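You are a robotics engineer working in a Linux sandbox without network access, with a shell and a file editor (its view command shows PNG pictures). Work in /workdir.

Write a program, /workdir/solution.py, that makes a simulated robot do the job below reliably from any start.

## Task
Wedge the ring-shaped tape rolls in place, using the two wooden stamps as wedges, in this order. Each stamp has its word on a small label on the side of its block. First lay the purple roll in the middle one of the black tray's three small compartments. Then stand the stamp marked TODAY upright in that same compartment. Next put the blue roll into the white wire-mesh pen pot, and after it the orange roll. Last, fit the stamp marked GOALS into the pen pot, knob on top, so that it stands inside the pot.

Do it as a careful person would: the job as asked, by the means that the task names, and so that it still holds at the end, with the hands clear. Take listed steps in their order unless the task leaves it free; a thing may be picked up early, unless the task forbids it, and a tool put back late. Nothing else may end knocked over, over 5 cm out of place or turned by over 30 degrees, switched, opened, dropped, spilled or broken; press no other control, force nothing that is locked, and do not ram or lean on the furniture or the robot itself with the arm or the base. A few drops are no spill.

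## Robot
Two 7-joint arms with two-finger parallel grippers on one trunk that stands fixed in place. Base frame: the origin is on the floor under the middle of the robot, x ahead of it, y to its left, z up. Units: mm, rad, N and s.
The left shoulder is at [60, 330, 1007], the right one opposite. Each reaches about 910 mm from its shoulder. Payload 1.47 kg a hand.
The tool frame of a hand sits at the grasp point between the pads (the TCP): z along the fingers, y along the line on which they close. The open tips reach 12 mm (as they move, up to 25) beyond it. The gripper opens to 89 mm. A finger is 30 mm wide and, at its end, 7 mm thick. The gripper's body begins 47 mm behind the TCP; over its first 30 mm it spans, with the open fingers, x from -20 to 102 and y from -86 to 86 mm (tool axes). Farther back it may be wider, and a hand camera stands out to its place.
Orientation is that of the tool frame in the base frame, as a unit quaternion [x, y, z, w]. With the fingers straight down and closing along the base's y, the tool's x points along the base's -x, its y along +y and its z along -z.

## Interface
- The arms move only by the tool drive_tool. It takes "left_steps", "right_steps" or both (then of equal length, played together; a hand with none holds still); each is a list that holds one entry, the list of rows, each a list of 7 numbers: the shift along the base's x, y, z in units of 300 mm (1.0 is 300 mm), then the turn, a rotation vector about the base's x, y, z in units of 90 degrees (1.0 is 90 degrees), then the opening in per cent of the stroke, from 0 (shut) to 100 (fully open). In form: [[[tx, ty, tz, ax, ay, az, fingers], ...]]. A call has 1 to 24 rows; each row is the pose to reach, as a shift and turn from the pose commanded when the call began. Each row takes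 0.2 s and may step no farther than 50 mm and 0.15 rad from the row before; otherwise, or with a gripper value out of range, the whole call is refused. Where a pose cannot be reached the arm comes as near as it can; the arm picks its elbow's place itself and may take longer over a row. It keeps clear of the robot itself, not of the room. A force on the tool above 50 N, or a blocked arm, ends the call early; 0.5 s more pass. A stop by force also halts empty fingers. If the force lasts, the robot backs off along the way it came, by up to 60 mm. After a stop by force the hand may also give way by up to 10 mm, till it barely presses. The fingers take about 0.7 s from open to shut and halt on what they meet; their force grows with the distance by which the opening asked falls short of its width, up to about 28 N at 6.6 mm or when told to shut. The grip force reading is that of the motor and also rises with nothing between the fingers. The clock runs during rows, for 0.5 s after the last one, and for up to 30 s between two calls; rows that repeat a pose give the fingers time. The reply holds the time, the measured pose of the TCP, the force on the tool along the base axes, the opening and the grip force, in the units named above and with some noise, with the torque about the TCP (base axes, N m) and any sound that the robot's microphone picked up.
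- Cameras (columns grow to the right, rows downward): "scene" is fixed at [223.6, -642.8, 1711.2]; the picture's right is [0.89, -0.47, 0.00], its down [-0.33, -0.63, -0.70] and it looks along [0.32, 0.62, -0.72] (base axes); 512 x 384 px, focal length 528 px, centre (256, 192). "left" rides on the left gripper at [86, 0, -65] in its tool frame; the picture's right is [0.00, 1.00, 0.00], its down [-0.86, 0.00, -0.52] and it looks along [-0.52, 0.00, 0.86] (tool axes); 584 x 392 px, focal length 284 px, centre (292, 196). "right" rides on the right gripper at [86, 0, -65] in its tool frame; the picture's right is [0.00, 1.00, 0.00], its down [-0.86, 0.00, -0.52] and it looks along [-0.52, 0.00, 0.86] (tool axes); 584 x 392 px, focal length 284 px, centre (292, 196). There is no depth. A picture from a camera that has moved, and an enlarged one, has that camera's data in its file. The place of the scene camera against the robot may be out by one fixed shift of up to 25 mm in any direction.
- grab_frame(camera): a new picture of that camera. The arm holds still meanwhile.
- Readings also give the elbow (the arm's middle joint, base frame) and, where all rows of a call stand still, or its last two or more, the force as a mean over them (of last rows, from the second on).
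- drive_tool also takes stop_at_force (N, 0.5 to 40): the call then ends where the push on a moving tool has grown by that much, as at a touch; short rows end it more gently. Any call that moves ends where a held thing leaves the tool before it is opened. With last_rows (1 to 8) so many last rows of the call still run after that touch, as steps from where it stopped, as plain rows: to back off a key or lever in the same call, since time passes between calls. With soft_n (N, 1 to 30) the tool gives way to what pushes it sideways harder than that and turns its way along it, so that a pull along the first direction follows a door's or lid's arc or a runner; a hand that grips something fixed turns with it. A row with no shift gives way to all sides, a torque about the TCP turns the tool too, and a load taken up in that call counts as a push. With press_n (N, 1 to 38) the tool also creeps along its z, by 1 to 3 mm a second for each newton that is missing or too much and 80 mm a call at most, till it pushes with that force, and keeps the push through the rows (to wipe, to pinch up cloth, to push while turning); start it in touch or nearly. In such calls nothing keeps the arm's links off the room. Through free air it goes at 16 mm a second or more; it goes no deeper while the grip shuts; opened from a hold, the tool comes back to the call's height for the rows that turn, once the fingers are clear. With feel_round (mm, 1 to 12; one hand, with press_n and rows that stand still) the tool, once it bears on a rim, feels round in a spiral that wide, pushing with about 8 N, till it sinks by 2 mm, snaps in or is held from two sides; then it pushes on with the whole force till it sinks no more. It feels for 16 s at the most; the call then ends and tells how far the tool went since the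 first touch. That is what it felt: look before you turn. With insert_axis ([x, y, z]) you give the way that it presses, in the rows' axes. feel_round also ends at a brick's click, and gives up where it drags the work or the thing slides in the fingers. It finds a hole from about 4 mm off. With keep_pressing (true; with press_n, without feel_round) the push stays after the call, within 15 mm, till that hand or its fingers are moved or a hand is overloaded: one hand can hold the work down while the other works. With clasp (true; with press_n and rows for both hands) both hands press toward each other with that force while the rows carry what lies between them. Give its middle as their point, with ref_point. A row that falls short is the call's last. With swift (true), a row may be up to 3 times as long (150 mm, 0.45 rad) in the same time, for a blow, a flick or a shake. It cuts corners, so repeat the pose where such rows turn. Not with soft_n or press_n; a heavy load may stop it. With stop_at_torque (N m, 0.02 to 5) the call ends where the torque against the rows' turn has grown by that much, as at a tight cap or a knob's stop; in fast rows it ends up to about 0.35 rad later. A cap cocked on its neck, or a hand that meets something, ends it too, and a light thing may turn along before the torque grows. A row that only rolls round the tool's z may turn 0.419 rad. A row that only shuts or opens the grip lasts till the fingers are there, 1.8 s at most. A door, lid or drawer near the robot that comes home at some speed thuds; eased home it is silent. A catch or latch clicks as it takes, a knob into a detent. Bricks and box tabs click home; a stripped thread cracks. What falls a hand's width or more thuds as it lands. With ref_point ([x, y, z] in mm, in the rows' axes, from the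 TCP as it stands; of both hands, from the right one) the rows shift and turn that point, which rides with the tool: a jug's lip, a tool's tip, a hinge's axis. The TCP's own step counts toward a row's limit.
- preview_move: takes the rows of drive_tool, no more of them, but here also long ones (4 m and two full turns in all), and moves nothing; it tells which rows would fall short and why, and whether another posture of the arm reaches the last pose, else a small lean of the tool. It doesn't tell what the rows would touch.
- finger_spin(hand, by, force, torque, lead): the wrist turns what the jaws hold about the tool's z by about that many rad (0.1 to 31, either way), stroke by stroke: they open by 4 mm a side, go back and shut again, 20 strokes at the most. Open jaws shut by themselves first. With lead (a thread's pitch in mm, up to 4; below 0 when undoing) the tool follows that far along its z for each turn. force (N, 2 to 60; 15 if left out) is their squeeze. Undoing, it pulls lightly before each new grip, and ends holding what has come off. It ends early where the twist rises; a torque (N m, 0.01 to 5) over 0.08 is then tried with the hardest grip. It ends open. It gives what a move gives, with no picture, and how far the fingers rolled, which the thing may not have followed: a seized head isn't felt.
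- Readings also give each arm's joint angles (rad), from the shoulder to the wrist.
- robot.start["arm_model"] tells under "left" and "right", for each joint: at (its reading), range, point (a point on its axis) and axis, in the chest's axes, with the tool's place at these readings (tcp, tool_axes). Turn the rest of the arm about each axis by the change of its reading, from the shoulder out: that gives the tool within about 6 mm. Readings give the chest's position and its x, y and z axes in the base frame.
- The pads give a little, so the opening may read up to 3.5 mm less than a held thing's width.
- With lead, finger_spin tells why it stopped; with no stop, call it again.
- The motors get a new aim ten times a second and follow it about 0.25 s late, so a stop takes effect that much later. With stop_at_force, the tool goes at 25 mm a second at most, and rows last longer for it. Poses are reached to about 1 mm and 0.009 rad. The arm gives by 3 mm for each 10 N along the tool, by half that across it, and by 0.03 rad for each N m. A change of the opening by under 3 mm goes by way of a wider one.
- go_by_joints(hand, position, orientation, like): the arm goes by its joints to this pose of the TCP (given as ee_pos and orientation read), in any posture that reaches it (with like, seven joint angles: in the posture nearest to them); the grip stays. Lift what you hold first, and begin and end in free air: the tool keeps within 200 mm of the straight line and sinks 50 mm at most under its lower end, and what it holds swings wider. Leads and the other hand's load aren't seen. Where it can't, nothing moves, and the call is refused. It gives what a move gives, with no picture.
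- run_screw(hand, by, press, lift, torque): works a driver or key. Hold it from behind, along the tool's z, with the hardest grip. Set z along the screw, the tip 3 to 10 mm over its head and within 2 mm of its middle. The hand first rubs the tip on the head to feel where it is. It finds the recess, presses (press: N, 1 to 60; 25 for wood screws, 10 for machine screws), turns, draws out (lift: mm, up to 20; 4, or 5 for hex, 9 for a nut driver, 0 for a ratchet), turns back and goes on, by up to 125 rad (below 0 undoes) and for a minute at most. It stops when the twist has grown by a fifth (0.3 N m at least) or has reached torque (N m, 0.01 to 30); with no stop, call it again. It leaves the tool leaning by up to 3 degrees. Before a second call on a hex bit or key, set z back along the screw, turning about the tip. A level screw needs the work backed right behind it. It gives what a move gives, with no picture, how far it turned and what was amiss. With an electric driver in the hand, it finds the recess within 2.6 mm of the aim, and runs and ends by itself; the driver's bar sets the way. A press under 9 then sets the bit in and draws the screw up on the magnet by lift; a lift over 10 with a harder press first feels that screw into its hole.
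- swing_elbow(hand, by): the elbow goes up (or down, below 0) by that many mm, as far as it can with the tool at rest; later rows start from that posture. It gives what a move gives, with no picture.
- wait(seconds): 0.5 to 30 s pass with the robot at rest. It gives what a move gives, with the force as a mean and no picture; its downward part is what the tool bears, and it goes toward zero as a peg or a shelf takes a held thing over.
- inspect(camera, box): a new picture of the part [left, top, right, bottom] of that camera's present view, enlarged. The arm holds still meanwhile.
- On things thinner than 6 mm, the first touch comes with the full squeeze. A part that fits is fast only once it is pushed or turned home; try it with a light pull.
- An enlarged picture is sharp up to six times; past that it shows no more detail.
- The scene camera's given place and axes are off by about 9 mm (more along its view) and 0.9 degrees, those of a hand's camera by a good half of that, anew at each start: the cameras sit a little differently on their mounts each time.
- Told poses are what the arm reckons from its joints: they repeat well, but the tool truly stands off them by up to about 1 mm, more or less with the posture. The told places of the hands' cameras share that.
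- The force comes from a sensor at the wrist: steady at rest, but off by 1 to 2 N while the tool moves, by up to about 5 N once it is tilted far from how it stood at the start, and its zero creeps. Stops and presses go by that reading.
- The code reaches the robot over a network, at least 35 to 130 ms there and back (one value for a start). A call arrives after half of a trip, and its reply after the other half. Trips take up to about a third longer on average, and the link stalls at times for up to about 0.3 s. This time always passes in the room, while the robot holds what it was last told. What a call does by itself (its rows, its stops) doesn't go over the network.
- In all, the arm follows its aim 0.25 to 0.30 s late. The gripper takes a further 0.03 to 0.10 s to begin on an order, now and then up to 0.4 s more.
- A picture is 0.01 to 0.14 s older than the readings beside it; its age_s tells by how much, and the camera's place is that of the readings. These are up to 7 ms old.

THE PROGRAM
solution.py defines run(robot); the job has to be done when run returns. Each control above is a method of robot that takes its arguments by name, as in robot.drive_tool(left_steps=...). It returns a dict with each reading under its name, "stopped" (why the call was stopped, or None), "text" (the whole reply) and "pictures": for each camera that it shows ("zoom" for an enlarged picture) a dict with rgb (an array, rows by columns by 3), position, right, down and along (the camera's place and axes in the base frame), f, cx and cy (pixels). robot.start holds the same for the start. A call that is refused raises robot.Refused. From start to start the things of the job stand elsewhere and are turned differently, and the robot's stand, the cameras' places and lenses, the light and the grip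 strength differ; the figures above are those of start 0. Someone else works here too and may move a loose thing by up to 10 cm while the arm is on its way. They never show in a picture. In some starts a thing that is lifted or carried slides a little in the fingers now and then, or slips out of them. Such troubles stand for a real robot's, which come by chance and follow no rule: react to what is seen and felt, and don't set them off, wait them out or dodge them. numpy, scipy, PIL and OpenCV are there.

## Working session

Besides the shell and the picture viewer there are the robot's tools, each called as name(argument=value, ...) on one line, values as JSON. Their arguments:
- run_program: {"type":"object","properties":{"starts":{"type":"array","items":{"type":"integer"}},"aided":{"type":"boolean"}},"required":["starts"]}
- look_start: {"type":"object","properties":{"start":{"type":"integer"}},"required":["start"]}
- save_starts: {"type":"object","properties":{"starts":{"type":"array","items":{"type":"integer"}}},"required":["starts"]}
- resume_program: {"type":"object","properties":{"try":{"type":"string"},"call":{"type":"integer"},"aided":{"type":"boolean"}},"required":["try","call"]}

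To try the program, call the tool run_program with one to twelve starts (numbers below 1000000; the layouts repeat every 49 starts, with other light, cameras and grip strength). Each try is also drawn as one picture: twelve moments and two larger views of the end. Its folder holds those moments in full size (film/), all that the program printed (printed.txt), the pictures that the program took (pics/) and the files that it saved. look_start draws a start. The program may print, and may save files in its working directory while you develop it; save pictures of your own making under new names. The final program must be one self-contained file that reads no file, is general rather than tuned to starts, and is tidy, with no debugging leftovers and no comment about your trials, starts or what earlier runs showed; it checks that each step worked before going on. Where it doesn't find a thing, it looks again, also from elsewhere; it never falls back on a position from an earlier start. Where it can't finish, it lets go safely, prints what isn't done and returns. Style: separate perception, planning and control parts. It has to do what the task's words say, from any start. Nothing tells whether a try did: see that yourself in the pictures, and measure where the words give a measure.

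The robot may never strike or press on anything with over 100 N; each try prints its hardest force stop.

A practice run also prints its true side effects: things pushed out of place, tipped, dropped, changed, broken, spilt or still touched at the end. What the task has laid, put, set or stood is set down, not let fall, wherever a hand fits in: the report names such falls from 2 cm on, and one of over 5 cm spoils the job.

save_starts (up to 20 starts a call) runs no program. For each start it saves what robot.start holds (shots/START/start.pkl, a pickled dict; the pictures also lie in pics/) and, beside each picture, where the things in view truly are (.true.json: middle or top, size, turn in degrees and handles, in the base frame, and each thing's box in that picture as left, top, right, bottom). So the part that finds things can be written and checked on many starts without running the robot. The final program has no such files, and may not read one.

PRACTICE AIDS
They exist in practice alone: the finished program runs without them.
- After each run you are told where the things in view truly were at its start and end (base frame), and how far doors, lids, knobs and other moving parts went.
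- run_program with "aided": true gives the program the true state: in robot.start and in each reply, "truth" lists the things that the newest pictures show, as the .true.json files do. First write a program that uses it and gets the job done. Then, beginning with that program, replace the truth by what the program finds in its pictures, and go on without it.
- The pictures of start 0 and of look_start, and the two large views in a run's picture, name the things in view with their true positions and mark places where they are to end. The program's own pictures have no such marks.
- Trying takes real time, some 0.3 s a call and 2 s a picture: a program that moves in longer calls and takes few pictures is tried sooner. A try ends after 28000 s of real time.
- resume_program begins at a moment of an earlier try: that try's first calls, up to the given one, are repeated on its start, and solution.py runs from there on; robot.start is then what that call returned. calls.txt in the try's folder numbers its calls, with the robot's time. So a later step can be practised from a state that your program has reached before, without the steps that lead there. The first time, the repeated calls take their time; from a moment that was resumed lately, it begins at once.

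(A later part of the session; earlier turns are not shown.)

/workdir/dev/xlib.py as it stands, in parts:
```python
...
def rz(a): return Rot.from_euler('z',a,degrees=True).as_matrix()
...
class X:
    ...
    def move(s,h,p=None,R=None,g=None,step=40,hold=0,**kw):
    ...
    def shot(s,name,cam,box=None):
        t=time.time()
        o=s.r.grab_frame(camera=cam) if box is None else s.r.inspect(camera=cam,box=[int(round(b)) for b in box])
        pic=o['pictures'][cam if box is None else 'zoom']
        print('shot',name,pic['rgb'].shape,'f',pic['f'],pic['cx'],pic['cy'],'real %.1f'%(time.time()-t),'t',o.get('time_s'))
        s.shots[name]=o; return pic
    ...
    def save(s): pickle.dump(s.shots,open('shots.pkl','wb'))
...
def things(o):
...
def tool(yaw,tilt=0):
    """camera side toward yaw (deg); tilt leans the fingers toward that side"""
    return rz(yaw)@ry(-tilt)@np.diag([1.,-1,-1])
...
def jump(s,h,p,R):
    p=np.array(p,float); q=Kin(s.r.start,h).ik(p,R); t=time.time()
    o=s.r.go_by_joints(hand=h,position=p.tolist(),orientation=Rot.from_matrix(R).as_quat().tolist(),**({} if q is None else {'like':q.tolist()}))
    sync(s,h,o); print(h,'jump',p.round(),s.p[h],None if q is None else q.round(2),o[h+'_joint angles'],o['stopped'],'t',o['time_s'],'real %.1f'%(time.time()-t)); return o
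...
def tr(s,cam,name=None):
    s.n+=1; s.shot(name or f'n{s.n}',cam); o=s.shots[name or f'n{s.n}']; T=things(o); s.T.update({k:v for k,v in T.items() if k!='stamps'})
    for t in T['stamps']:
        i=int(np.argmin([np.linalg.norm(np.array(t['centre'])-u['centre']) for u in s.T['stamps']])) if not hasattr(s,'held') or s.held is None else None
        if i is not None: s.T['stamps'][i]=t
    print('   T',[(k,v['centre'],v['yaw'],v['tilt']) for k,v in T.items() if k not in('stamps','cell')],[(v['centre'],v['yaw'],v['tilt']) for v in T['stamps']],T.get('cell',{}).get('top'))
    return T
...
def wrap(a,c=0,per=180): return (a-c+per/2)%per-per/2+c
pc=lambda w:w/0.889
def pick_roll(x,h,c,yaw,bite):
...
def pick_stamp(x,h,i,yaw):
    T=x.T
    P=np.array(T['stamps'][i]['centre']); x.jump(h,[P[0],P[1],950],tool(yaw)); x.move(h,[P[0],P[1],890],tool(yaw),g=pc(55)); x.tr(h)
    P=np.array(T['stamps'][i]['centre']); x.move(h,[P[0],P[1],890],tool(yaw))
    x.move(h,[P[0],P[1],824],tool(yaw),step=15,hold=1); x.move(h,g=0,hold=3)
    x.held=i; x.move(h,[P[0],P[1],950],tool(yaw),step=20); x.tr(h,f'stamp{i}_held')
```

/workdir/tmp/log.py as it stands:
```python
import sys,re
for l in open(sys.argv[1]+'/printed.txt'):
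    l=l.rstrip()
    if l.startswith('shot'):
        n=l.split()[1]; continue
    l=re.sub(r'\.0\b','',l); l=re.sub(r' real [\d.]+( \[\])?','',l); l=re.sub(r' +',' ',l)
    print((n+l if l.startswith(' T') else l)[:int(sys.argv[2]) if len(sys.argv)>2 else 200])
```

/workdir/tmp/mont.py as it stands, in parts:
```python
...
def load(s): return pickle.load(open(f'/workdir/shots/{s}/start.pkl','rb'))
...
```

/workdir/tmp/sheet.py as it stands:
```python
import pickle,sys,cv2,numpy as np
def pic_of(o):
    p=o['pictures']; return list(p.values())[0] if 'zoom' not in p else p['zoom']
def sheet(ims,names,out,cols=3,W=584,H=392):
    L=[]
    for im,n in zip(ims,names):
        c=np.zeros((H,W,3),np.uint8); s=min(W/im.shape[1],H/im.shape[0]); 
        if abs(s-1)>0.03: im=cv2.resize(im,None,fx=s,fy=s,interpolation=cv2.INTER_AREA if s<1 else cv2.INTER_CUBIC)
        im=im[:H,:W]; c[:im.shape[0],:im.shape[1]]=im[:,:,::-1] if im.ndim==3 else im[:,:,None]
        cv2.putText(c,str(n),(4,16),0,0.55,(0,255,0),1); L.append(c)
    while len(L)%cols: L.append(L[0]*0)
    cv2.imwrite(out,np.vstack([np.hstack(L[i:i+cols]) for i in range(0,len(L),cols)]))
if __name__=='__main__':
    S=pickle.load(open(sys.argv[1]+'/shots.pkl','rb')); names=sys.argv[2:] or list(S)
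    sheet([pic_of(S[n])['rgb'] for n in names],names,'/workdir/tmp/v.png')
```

run_program(starts=[20], aided=true)

```text
start 20: the program ran to its end; ended at 170 s after 108 calls; force stops 2, the hardest at 53 N; side effects: pen pot was pushed out of place; picture: runs/005_start20/film.png
truly, at the start (base frame, mm): washi tape roll middle [605.0, -283.0, 760.0], turned 73.0 degrees; tray top [592.0, -29.0, 754.0], turned -93.0 degrees; rubber stamp middle [444.0, -417.0, 789.0], turned 150.0 degrees; washi tape roll middle [469.0, 222.0, 757.0], turned -6.0 degrees; pen pot middle [456.0, 109.0, 799.0], turned 34.0 degrees; washi tape roll middle [544.0, 428.0, 755.0], turned 70.0 degrees; rubber stamp middle [534.0, -589.0, 789.0], turned -89.0 degrees; pen pot top [456.0, 109.0, 754.0], turned 34.0 degrees; drawer tray middle [665.0, -33.0, 767.0], turned -93.0 degrees
truly, at the end (base frame, mm): washi tape roll middle [605.0, -283.0, 760.0], turned 73.0 degrees; tray top [592.0, -29.0, 754.0], turned -93.0 degrees; rubber stamp middle [444.0, -417.0, 789.0], turned 150.0 degrees; washi tape roll middle [498.0, 344.0, 761.0], turned 17.0 degrees; pen pot middle [499.0, 351.0, 799.0], turned 56.0 degrees; washi tape roll middle [545.0, 429.0, 755.0], turned 70.0 degrees; rubber stamp middle [501.0, 217.0, 789.0], turned -51.0 degrees; pen pot top [499.0, 351.0, 754.0], turned 56.0 degrees; drawer tray middle [665.0, -33.0, 767.0], turned -93.0 degrees; eraser middle [755.0, 300.0, 756.0], turned -102.0 degrees; index card middle [698.0, 410.0, 750.0], its own corners [[661.0, 462.0, 750.0], [661.0, 357.0, 750.0], [735.0, 357.0, 750.0], [735.0, 462.0, 750.0]], 100% lying open
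truly, parts that move: pink sticker book cover turns from 0 (shut) to 180 (open) degrees: -0 at the start, -0 to -0 on the way, -0 at the end
592.0, -29.0, 754.0]
right to [500.  217.  939.6] got [500.1 217.  938.6] F [0.1, 0.0, -0.6] w 38.0 0.0 stop None t 154.0 real 1.1 []
    >> ['heard: thud', 'stops so far: 2, the hardest at 53 N']
right to [ 500.1  217.  1008.6] got [498.6 215.5 945. ] F [0.2, 0.2, -0.3] w 38.0 0.0 stop None t 154.8 real 0.6 []
    >> ['right hand out of reach, approached as far as the arm can: row 1 (row 1: the arm is stretched; short by 8.0 mm and 0.0 rad)', 'stops so far: 2, the hardest at 53 N']
shot g_done (392, 584, 3) f 283.6 292.0 196.0 real 0.5 t None
   T [('purple', [605.0, -283.0, 760.0], 73.0, 0), ('blue', [498.0, 344.0, 761.0], 17.0, 0), ('pot', [499.0, 351.0, 799.0], 56.0, 0), ('orange', [545.0, 429.0, 755.0], 70.0, 0)] [([444.0, -417.0, 789.0], 150.0, 0), ([501.0, 217.0, 789.0], -51.0, 0)] [592.0, -29.0, 754.0]
right to [ 498.6  215.5 1025. ] got [498.  214.6 949.7] F [0.1, 0.5, -0.5] w 38.0 0.1 stop None t 155.8 real 0.6 []
    >> ['right hand out of reach, approached as far as the arm can: row 1 (row 1: the arm is stretched; short by 35.0 mm and 0.0 rad)', 'stops so far: 2, the hardest at 53 N']
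right jump [ 480.  -60. 1050.] [ 479.9  -60.2 1049.8] [ 0.57  0.07  0.    1.72 -0.    1.35 -1.  ] [0.532, 0.065, 0.042, 1.728, -0.005, 1.347, -0.997] None t 158.1 real 1.3
left jump [ 480.  150. 1010.] [ 479.1  150.3 1010.4] [-0.03 -0.08  0.    2.25  1.1   1.29  1.02] [-0.082, -0.082, 0.049, 2.258, 1.101, 1.297, 1.019] None t 160.3 real 1.5
shot side (392, 584, 3) f 283.6 292.0 196.0 real 1.0 t None
right to [ 479.9  -60.2 1049.8] got [ 479.9  -60.2 1049.8] F [0.3, -0.1, -0.3] w 88.8 0.1 stop None t 162.2 real 0.9 []
    >> ['stops so far: 2, the hardest at 53 N']
shot front89 (392, 584, 3) f 752.9 292.0 -33.6 real 0.5 t None
right to [ 479.9  -60.2 1049.8] got [ 479.9  -60.2 1049.8] F [0.1, 0.0, -0.4] w 42.0 0.2 stop None t 164.1 real 1.0 []
    >> ['stops so far: 2, the hardest at 53 N']
shot front42 (392, 584, 3) f 752.9 292.0 -33.6 real 0.5 t None
right to [ 479.9  -60.2 1049.8] got [ 479.9  -60.2 1049.8] F [0.2, -0.2, -0.3] w 0.0 22.6 stop None t 166.0 real 1.1 []
    >> ['stops so far: 2, the hardest at 53 N']
shot front0 (392, 584, 3) f 752.9 292.0 -33.6 real 0.4 t None
right to [ 479.9  -60.2 1049.8] got [ 479.8  -59.7 1049.9] F [0.3, 0.1, -0.1] w 41.6 0.0 stop None t 169.6 real 2.1 []
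    >> ['stops so far: 2, the hardest at 53 N']
shot side42 (392, 584, 3) f 567.2 292.0 22.0 real 0.6 t None
shot sidefull (392, 584, 3) f 283.6 292.0 196.0 real 0.4 t None
```

```bash
cd /workdir; grep PROFILE runs/005_start20/printed.txt; python3 tmp/log.py runs/005_start20 130 | sed -n '/blue_over/,/blue_done/p' ;  python3 tmp/sheet.py runs/005_start20 front89 front42 front0 side42 sidefull blue_down
```

```text
PROFILE 863.7 60.0 [0.0, 0.0, -1.3]
PROFILE 857.0 59.6 [0.3, 0.2, -1.2]
PROFILE 852.1 60.0 [0.4, 0.2, -1.1]
PROFILE 848.4 60.0 [0.2, -0.1, -0.8]
PROFILE 843.1 56.4 [0.0, 0.0, -0.9]
PROFILE 839.6 48.8 [0.1, 0.2, -1.1]
PROFILE 836.8 42.8 [-0.1, -0.2, -0.7]
PROFILE 833.9 42.8 [0.0, -0.1, -0.2]
PROFILE 831.9 42.8 [0.6, 0.1, 2.3]
PROFILE 827.9 34.0 [-0.4, 0.0, 0.4]
PROFILE 827.8 34.0 [-0.1, -0.5, 4.4]
blue_over T [('purple', [605, -283, 760], 73, 0), ('blue', [457, 107, 887], -6, 0), ('pot', [457, 108, 799], 43, 0), ('orange', [5
left to [457. 108. 890.] got [456.7 107.8 890.1] F [0.3, 0.3, -0.3] w 42 28.3 stop None t 105.4
left to [457. 108. 862.] got [457.1 108.7 861.8] F [-0.3, 0, -0.1] w 42 27.7 stop None t 107.2
blue_down T [('purple', [605, -283, 760], 73, 0), ('blue', [457, 108, 839], -6, 0), ('pot', [457, 108, 799], 43, 0), ('orange', [5
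left to [457.1 108.7 861.8] got [456.9 108.5 861.1] F [0, 0.4, -1.2] w 46 0.1 stop None t 108.9
left to [456.9 108.5 931.1] got [456.8 108.7 931.6] F [-0.1, -0.1, -1.3] w 46 0.1 stop None t 110.8
blue_done T [('purple', [605, -283, 760], 73, 0), ('blue', [457, 108, 832], -5, 0), ('pot', [457, 108, 869], 43, 0), ('orange', [5
```

View /workdir/tmp/v.png

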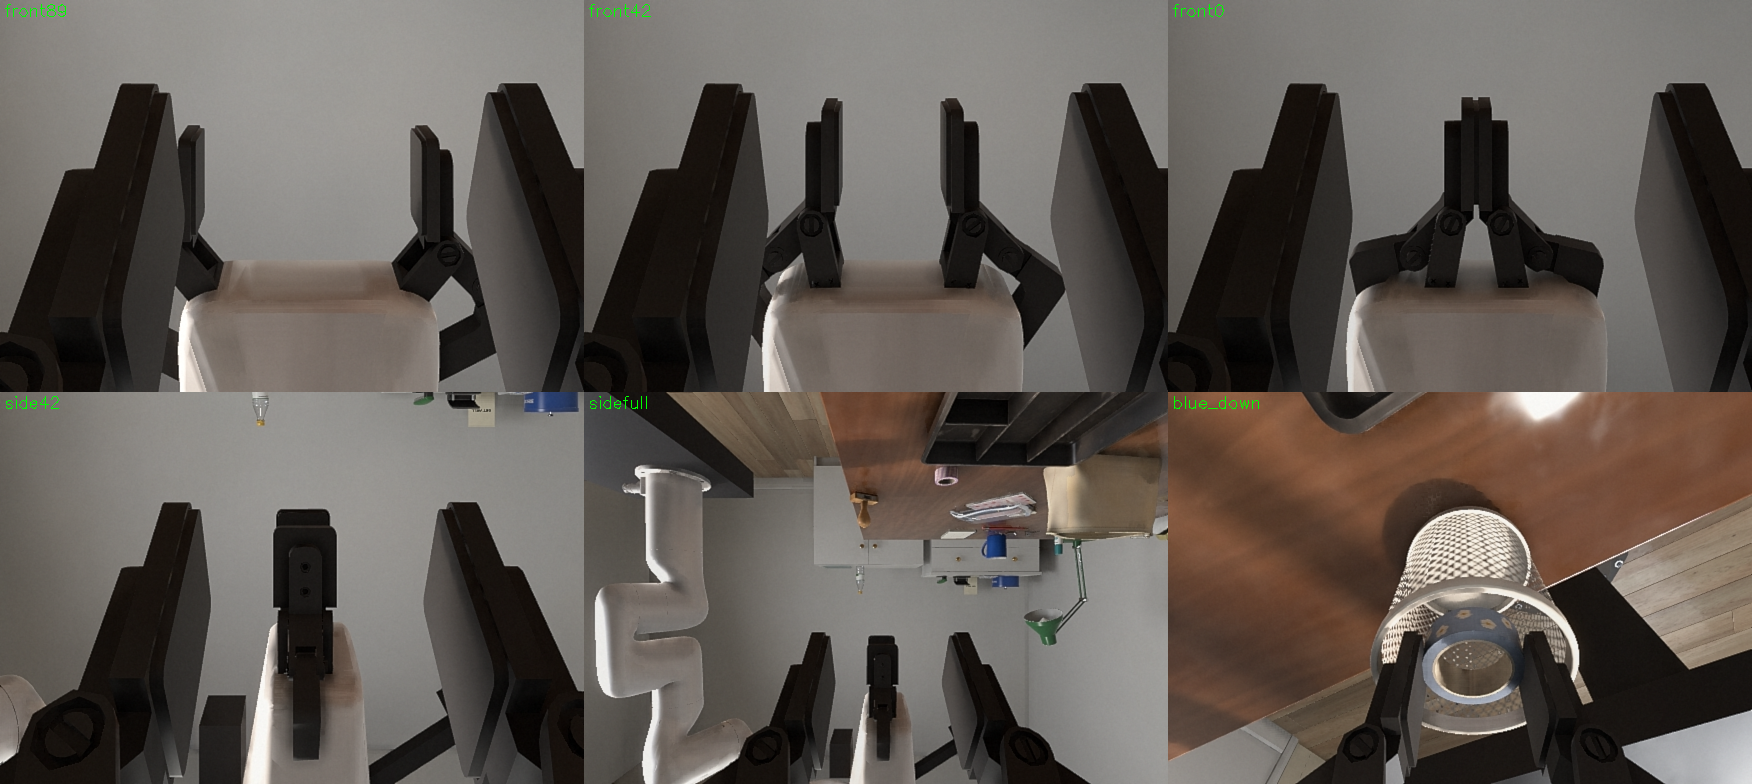

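```bash
cd /workdir; cat >> dev/xlib.py <<'E'
def first_half(x):
    T=x.T
    C=np.array(T['cell']['top']); cy=wrap(T['cell']['yaw'],40); u=rz(cy)@[1,0,0]
    h='right'; pick_roll(x,h,'purple',cy,8)
    C=np.array(T['cell']['top']);Q=C+u*17
    x.move(h,[Q[0],Q[1],900],tool(cy)); x.move(h,[Q[0],Q[1],830],tool(cy))
    x.move(h,[Q[0],Q[1],780],tool(cy),step=5,stop_at_force=3)
    x.move(h,g=pc(45),hold=3); x.move(h,x.p[h]+[0,0,70],step=15); x.tr(h,'purple_done'); x.move(h,x.p[h]+[0,0,80])
    sy=T['stamps'][0]['yaw']; y0=wrap(sy+90,0); pick_stamp(x,h,0,y0)
    C=np.array(T['cell']['top']);Q=C-u*23
    x.move(h,[Q[0],Q[1],950],tool(cy)); x.move(h,[Q[0],Q[1],875],tool(cy))
    x.move(h,[Q[0],Q[1],820],tool(cy),step=5,stop_at_force=3)
    x.move(h,g=pc(50),hold=3); x.move(h,x.p[h]+[0,0,70],step=15); x.held=None; x.tr(h,'stamp_done'); x.move(h,x.p[h]+[0,0,80])
    x.jump(h,[400,-400,1000],tool(0))
E
cat > dev/x4.py <<'E'
def run(robot):
    x=X(robot); x.T=T=things(robot.start); x.held=None
    try:
        if abs(T['pot']['centre'][1]-162)<2:
            h='left'; Q=np.array(T['pot']['centre'])
            x.jump(h,[Q[0],Q[1],920],tool(-30)); x.move(h,g=pc(30),hold=2); x.tr(h); Q=np.array(T['pot']['centre'])
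            x.move(h,[Q[0],Q[1],920],tool(-30))
            for z in [868,866,863,860,856,852,848,844,840,836,833]:
                x.move(h,[Q[0],Q[1],z],tool(-30),g=pc(36),step=10,hold=2)
                o=robot.drive_tool(left_steps=[[[0,0,0,0,0,0,pc(w)] for w in (39.5,43,46.5,50,50,50)]])
                print('PROFILE',o['left_ee_pos'][2],o['left_grip_width'],o['left_wrist_force'],o['left_grip_force']); x.tr(h,f'p{z}')
                x.move(h,g=pc(36),hold=3)
            x.move(h,[Q[0],Q[1],920],tool(-30),step=10); x.tr(h)
            return
        first_half(x)
        h='left'
        for c,bite,z in(('blue',6,872),('orange',5,872)):
            pick_roll(x,h,c,-30,bite)
            Q=np.array(T['pot']['centre'])
            x.move(h,[Q[0],Q[1],910],tool(-30)); x.tr(h,c+'_over'); Q=np.array(T['pot']['centre']);x.move(h,[Q[0],Q[1],890],tool(-30))
            x.move(h,[Q[0],Q[1],z],tool(-30),step=5,stop_at_force=2); x.tr(h,c+'_down')
            x.move(h,g=pc(45),hold=3); x.move(h,x.p[h]+[0,0,70],step=10); x.tr(h,c+'_done'); x.move(h,x.p[h]+[0,0,40])
        x.jump(h,[400,450,1000],tool(0))
        h='right'; sy=T['stamps'][1]['yaw']; y0=wrap(sy+90,0); pick_stamp(x,h,1,y0)
        Q=np.array(T['pot']['centre'])
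        x.move(h,[Q[0],Q[1],950],tool(45)); x.move(h,[Q[0],Q[1],935],tool(45),hold=1); x.tr(h,'g_over')
        x.move(h,[Q[0],Q[1],820],tool(45),step=5,stop_at_force=3); x.tr(h,'g_down')
        x.move(h,g=pc(38),hold=3); x.move(h,x.p[h]+[0,0,70],step=15); x.tr(h,'g_done'); x.move(h,x.p[h]+[0,0,80])
    finally: x.save()
E
cat >> dev/xlib.py <<'E'
import builtins,io,sys
_buf=open('log.txt','w')
def print(*a,**k): builtins.print(*a,**k,file=_buf,flush=True)
E
sed -i "s#/printed.txt#/log.txt#" tmp/log.py
cat dev/xlib.py dev/x4.py > solution.py
```

```text
(no output)
```

run_program(starts=[20,9], aided=true)

```text
start 20: the program ran to its end; ended at 113 s after 89 calls; force stops 0; side effects: none; picture: runs/006_start20/film.png
truly, at the start (base frame, mm): washi tape roll middle [605.0, -283.0, 760.0], turned 73.0 degrees; tray top [592.0, -29.0, 754.0], turned -93.0 degrees; rubber stamp middle [444.0, -417.0, 789.0], turned 150.0 degrees; washi tape roll middle [469.0, 222.0, 757.0], turned -6.0 degrees; pen pot middle [456.0, 109.0, 799.0], turned 34.0 degrees; washi tape roll middle [544.0, 428.0, 755.0], turned 70.0 degrees; rubber stamp middle [534.0, -589.0, 789.0], turned -89.0 degrees; pen pot top [456.0, 109.0, 754.0], turned 34.0 degrees; drawer tray middle [665.0, -33.0, 767.0], turned -93.0 degrees
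truly, at the end (base frame, mm): washi tape roll middle [596.0, -12.0, 764.0], turned 73.0 degrees; tray top [595.0, -29.0, 754.0], turned -93.0 degrees; rubber stamp middle [594.0, -52.0, 793.0], turned 177.0 degrees; washi tape roll middle [456.0, 109.0, 761.0], turned -6.0 degrees; pen pot middle [456.0, 109.0, 799.0], turned 34.0 degrees; washi tape roll middle [456.0, 109.0, 774.0], turned 74.0 degrees; rubber stamp middle [455.0, 108.0, 818.0], turned -45.0 degrees; pen pot top [456.0, 109.0, 754.0], turned 34.0 degrees; drawer tray middle [668.0, -33.0, 767.0], turned -93.0 degrees; index card middle [698.0, 410.0, 750.0], its own corners [[661.0, 462.0, 750.0], [661.0, 357.0, 750.0], [735.0, 357.0, 750.0], [735.0, 462.0, 750.0]], 100% lying open; eraser middle [755.0, 300.0, 756.0], turned -102.0 degrees
truly, parts that move: yellow notebook cover turns from 0 (shut) to 180 (open) degrees: 0 at the start, 0 to 0 on the way, 0 at the end; pink sticker book cover turns from 0 (shut) to 180 (open) degrees: -0 at the start, -0 to -0 on the way, -0 at the end

start 9: the program ran to its end; ended at 102 s after 50 calls; force stops 0; side effects: none; picture: runs/006_start9/film.png
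truly, at the start (base frame, mm): washi tape roll middle [638.0, -316.0, 760.0], turned -79.0 degrees; tray top [567.0, -91.0, 754.0], turned -83.0 degrees; rubber stamp middle [404.0, -144.0, 789.0], turned 3.0 degrees; washi tape roll middle [493.0, 292.0, 757.0], turned -82.0 degrees; pen pot middle [462.0, 162.0, 799.0], turned 7.0 degrees; washi tape roll middle [420.0, 319.0, 755.0], turned -81.0 degrees; rubber stamp middle [424.0, -353.0, 789.0], turned -85.0 degrees; pen pot top [462.0, 162.0, 754.0], turned 7.0 degrees; drawer tray middle [639.0, -82.0, 767.0], turned -83.0 degrees
truly, at the end (base frame, mm): washi tape roll middle [638.0, -316.0, 760.0], turned -79.0 degrees; tray top [567.0, -91.0, 754.0], turned -83.0 degrees; rubber stamp middle [404.0, -144.0, 789.0], turned 3.0 degrees; washi tape roll middle [493.0, 292.0, 757.0], turned -82.0 degrees; pen pot middle [462.0, 162.0, 799.0], turned 5.0 degrees; washi tape roll middle [420.0, 319.0, 755.0], turned -81.0 degrees; rubber stamp middle [424.0, -353.0, 789.0], turned -85.0 degrees; pen pot top [462.0, 162.0, 754.0], turned 5.0 degrees; eraser middle [705.0, 250.0, 756.0], turned -102.0 degrees; index card middle [648.0, 360.0, 750.0], its own corners [[611.0, 412.0, 750.0], [611.0, 307.0, 750.0], [685.0, 307.0, 750.0], [685.0, 412.0, 750.0]], 100% lying open; drawer tray middle [639.0, -82.0, 767.0], turned -83.0 degrees; chipboard card middle [800.0, 230.0, 751.0], turned -86.0 degrees; sketch pad middle [760.0, 390.0, 754.0], turned -90.0 degrees
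```

```bash
cd /workdir; grep PROFILE runs/006_start9/log.txt; python3 tmp/log.py runs/006_start20 130 | sed -n '/g_over/,$p' ;  python3 tmp/sheet.py runs/006_start20 blue_down blue_done orange_done g_over g_down g_done
```

```text
PROFILE 868.3 50.5 [-0.2, -0.1, 0.4] 0.1
PROFILE 865.4 49.9 [0.0, -0.2, -0.1] 0.1
PROFILE 863.2 49.9 [-0.5, 0.2, 0.9] 0.5
PROFILE 864.0 49.6 [-0.2, 0.2, 0.2] 0.0
PROFILE 863.2 49.6 [-0.3, 0.1, -0.5] 0.0
PROFILE 838.1 40.3 [0.0, 0.0, -0.4] 0.1
PROFILE 847.8 48.7 [0.0, 0.1, -0.9] 0.0
PROFILE 843.6 47.3 [0.0, -0.2, -0.7] 0.1
PROFILE 840.4 43.2 [-0.4, 0.0, -0.2] 0.0
PROFILE 835.3 42.3 [0.1, -0.4, 0.0] 0.0
PROFILE 833.4 42.0 [0.3, 0.3, 0.1] 0.0
g_over T [('purple', [596, -12, 764], 73, 0), ('blue', [456, 109, 761], -6, 0), ('pot', [456, 109, 799], 34, 0), ('orange', [456, 
right to [456. 109. 820.] got [455.9 108.8 853.2] F [0.4, 0.2, 0.2] w 30.8 28.5 stop stopped in row 19 (right hand): the force on 
 >> ["stopped in row 19 (right hand): the force on the tool changed by as much as was asked; the commanded pose now lies on the ro
g_down T [('purple', [596, -12, 764], 73, 0), ('blue', [456, 109, 761], -6, 0), ('pot', [456, 109, 799], 34, 0), ('orange', [456, 
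right to [455.9 108.8 853.2] got [455.9 108.8 853.1] F [0.5, -0.1, -0.2] w 38 0.1 stop None t 110.5
right to [455.9 108.8 923.1] got [456.2 108.6 922.4] F [0.2, 0, -0.2] w 38 0.1 stop None t 112.1
g_done T [('purple', [596, -12, 764], 73, 0), ('blue', [456, 109, 761], -6, 0), ('pot', [456, 109, 799], 34, 0), ('orange', [456, 
right to [ 456.2 108.6 1002.4] got [ 455.5 109.2 1002.5] F [0.3, 0, -0.8] w 38 0.1 stop None t 113.2
```

View /workdir/tmp/v.png

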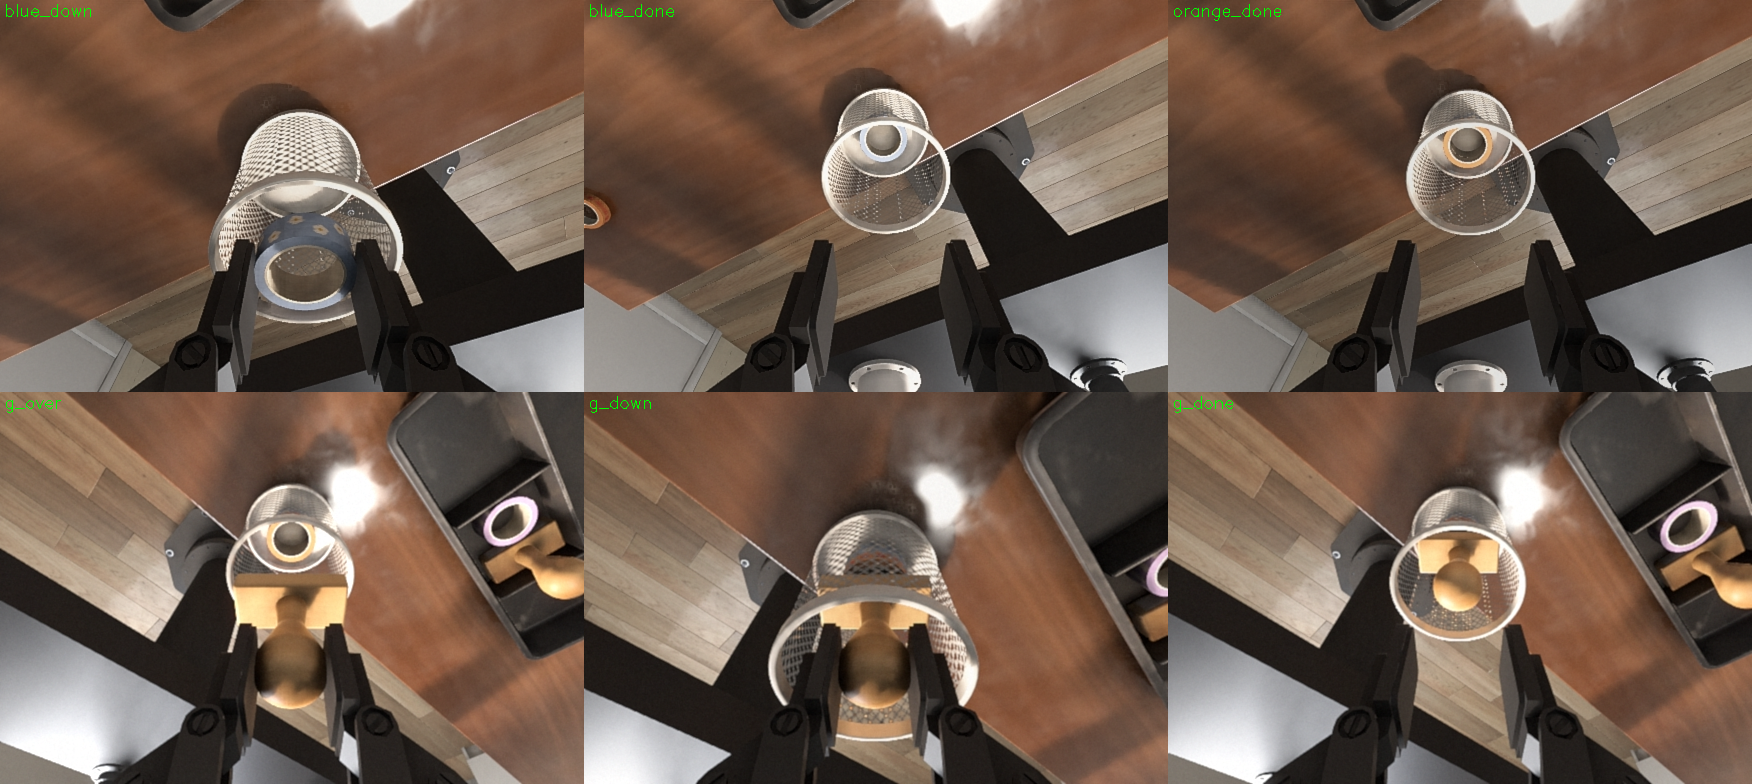

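```bash
cd /workdir; python3 tmp/log.py runs/006_start9 150 | sed -n '9,34p' | grep -v ' T ' | cut -c1-150; grep -o "('pot'[^)]*)" runs/006_start9/log.txt | tr '\n' ' '
```

```text
left to [462. 162. 866.] got [462.7 161.9 865.3] F [-0.2, -0.1, 0] w 36.5 0 stop None t 12.7
PROFILE 865.4 49.9 [0, -0.2, -0.1] 0.1
left to [462.7 161.9 865.3] got [462.7 161.9 865.4] F [0, -0.2, -0.3] w 36 0 stop None t 16.1
left to [462. 162. 863.] got [461.5 161.4 863.3] F [0, 0, 0] w 36 0.1 stop None t 17.4
PROFILE 863.2 49.9 [-0.5, 0.2, 0.9] 0.5
left to [461.5 161.4 863.3] got [461.9 161.2 864.5] F [-0.5, -0.8, 2.5] w 36.5 1.2 stop None t 20.8
left to [462. 162. 860.] got [462.3 161.3 864.1] F [-2.3, -0.1, 10.3] w 36.5 1.9 stop None t 22
PROFILE 864 49.6 [-0.2, 0.2, 0.2] 0
left to [462.3 161.3 864.1] got [462.7 161.6 865.1] F [-0.1, 0.4, 2.5] w 36 0.2 stop None t 25.9
left to [462. 162. 856.] got [465.1 162.4 863.6] F [-3.2, 2.9, 23.8] w 36.8 3.1 stop None t 27.1
PROFILE 863.2 49.6 [-0.3, 0.1, -0.5] 0
left to [465.1 162.4 863.6] got [465.5 162.7 863.2] F [-0.1, 0.2, -0.3] w 36 0.1 stop None t 31
left to [462. 162. 852.] got [457.2 162.5 838.2] F [-0.2, 0, 0] w 36 0.1 stop None t 32.4
PROFILE 838.1 40.3 [0, 0, -0.4] 0.1
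left to [457.2 162.5 838.2] got [457.2 162.5 838.1] F [-0.2, 0.1, 0.3] w 35.1 0 stop None t 45.5
left to [462. 162. 848.] got [461.4 161.8 848.1] F [0.1, 0, -0.1] w 35.1 0.1 stop None t 46.8
PROFILE 847.8 48.7 [0, 0.1, -0.9] 0
left to [461.4 161.8 848.1] got [462.3 162.1 848.4] F [0, -0.1, 0.1] w 36.5 0 stop None t 51.1
left to [462. 162. 844.] got [461.4 161.6 843.9] F [-0.3, 0.1, 0.3] w 36.5 0.1 stop None t 52.3
PROFILE 843.6 47.3 [0, -0.2, -0.7] 0.1
('pot', [462.0, 162.0, 799.0], 7.0, 0) ('pot', [462.0, 162.0, 799.0], 7.0, 0) ('pot', [462.0, 162.0, 799.0], 7.0, 0) ('pot', [462.0, 162.0, 799.0], 7.0, 0) ('pot', [463.0, 161.0, 799.0], 5.0, 0) ('pot', [463.0, 161.0, 799.0], 4.0, 0) ('pot', [462.0, 160.0, 799.0], 4.0, 0) ('pot', [462.0, 162.0, 799.0], 5.0, 0) ('pot', [462.0, 161.0, 799.0], 5.0, 0) ('pot', [462.0, 162.0, 799.0], 6.0, 0) ('pot', [462.0, 162.0, 799.0], 6.0, 0) ('pot', [462.0, 162.0, 799.0], 5.0, 0) ('pot', [462.0, 162.0, 799.0], 5.0, 0) 
```

```bash
cd /workdir; df -h /workdir | tail -1; python3 - <<'E'
import pickle
S=pickle.load(open('runs/003_start1/shots.pkl','rb'))
print({k:(v if k not in('pictures','truth') else '..') for k,v in S['purple200'].items()})
print({k:v for k,v in S['purple60z']['pictures']['zoom'].items() if k!='rgb'}, S['purple60z'].keys())
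for n in ['r_0','purple200','purple60']: print(n,[t['centre'] for t in S[n]['truth'] if t.get('size')==[42,42,20]])
E
cat > dev/x5.py <<'E'
SURVEY=[((450,450,1040),0,30),((700,400,1080),0,40),((700,60,1080),-20,40),((470,60,1040),-20,30),((500,100,1040),-100,5),((520,330,1040),90,5)]
def run(robot):
    x=X(robot)
    try:
        x.jump('left',[270,450,1080],tool(30)); 
        for h,s in(('right',-1),('left',1)):
            for i,(p,yaw,tilt) in enumerate(SURVEY):
                o=x.jump(h,[p[0],s*p[1],p[2]],tool(s*yaw,tilt)); o=robot.wait(seconds=0.5); x.shots[f'{h}{i}pose']=o; x.shot(f'{h}{i}',h)
            x.jump(h,[270,s*450,1080],tool(s*30))
        x.shot('scene','scene'); x.shots['start']=robot.start
    finally: x.save()
E
cat dev/xlib.py dev/x5.py > solution.py
```

```text
/dev/vda        252G  1.7G   80G   2% /
{'stopped': None, 'text': 'taken', 'taken': '', 'truth': '..', 'pictures': '..'}
{'position': array([ 497.9, -240.1,  883.6]), 'right': array([ 1.6e-03,  1.0e+00, -7.0e-04]), 'down': array([ 0.8573, -0.0011,  0.5149]), 'along': array([ 0.5149, -0.0015, -0.8573]), 'f': 1134.4, 'cx': 296.0, 'cy': 116.0, 'age_s': 0.122} dict_keys(['stopped', 'text', '4.00 times; it has an f, cx and cy of its own', 'truth', 'pictures'])
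r_0 [[584.0, -241.0, 760.0]]
purple200 [[584.0, -241.0, 760.0]]
purple60 [[591.0, -181.0, 760.0]]
```

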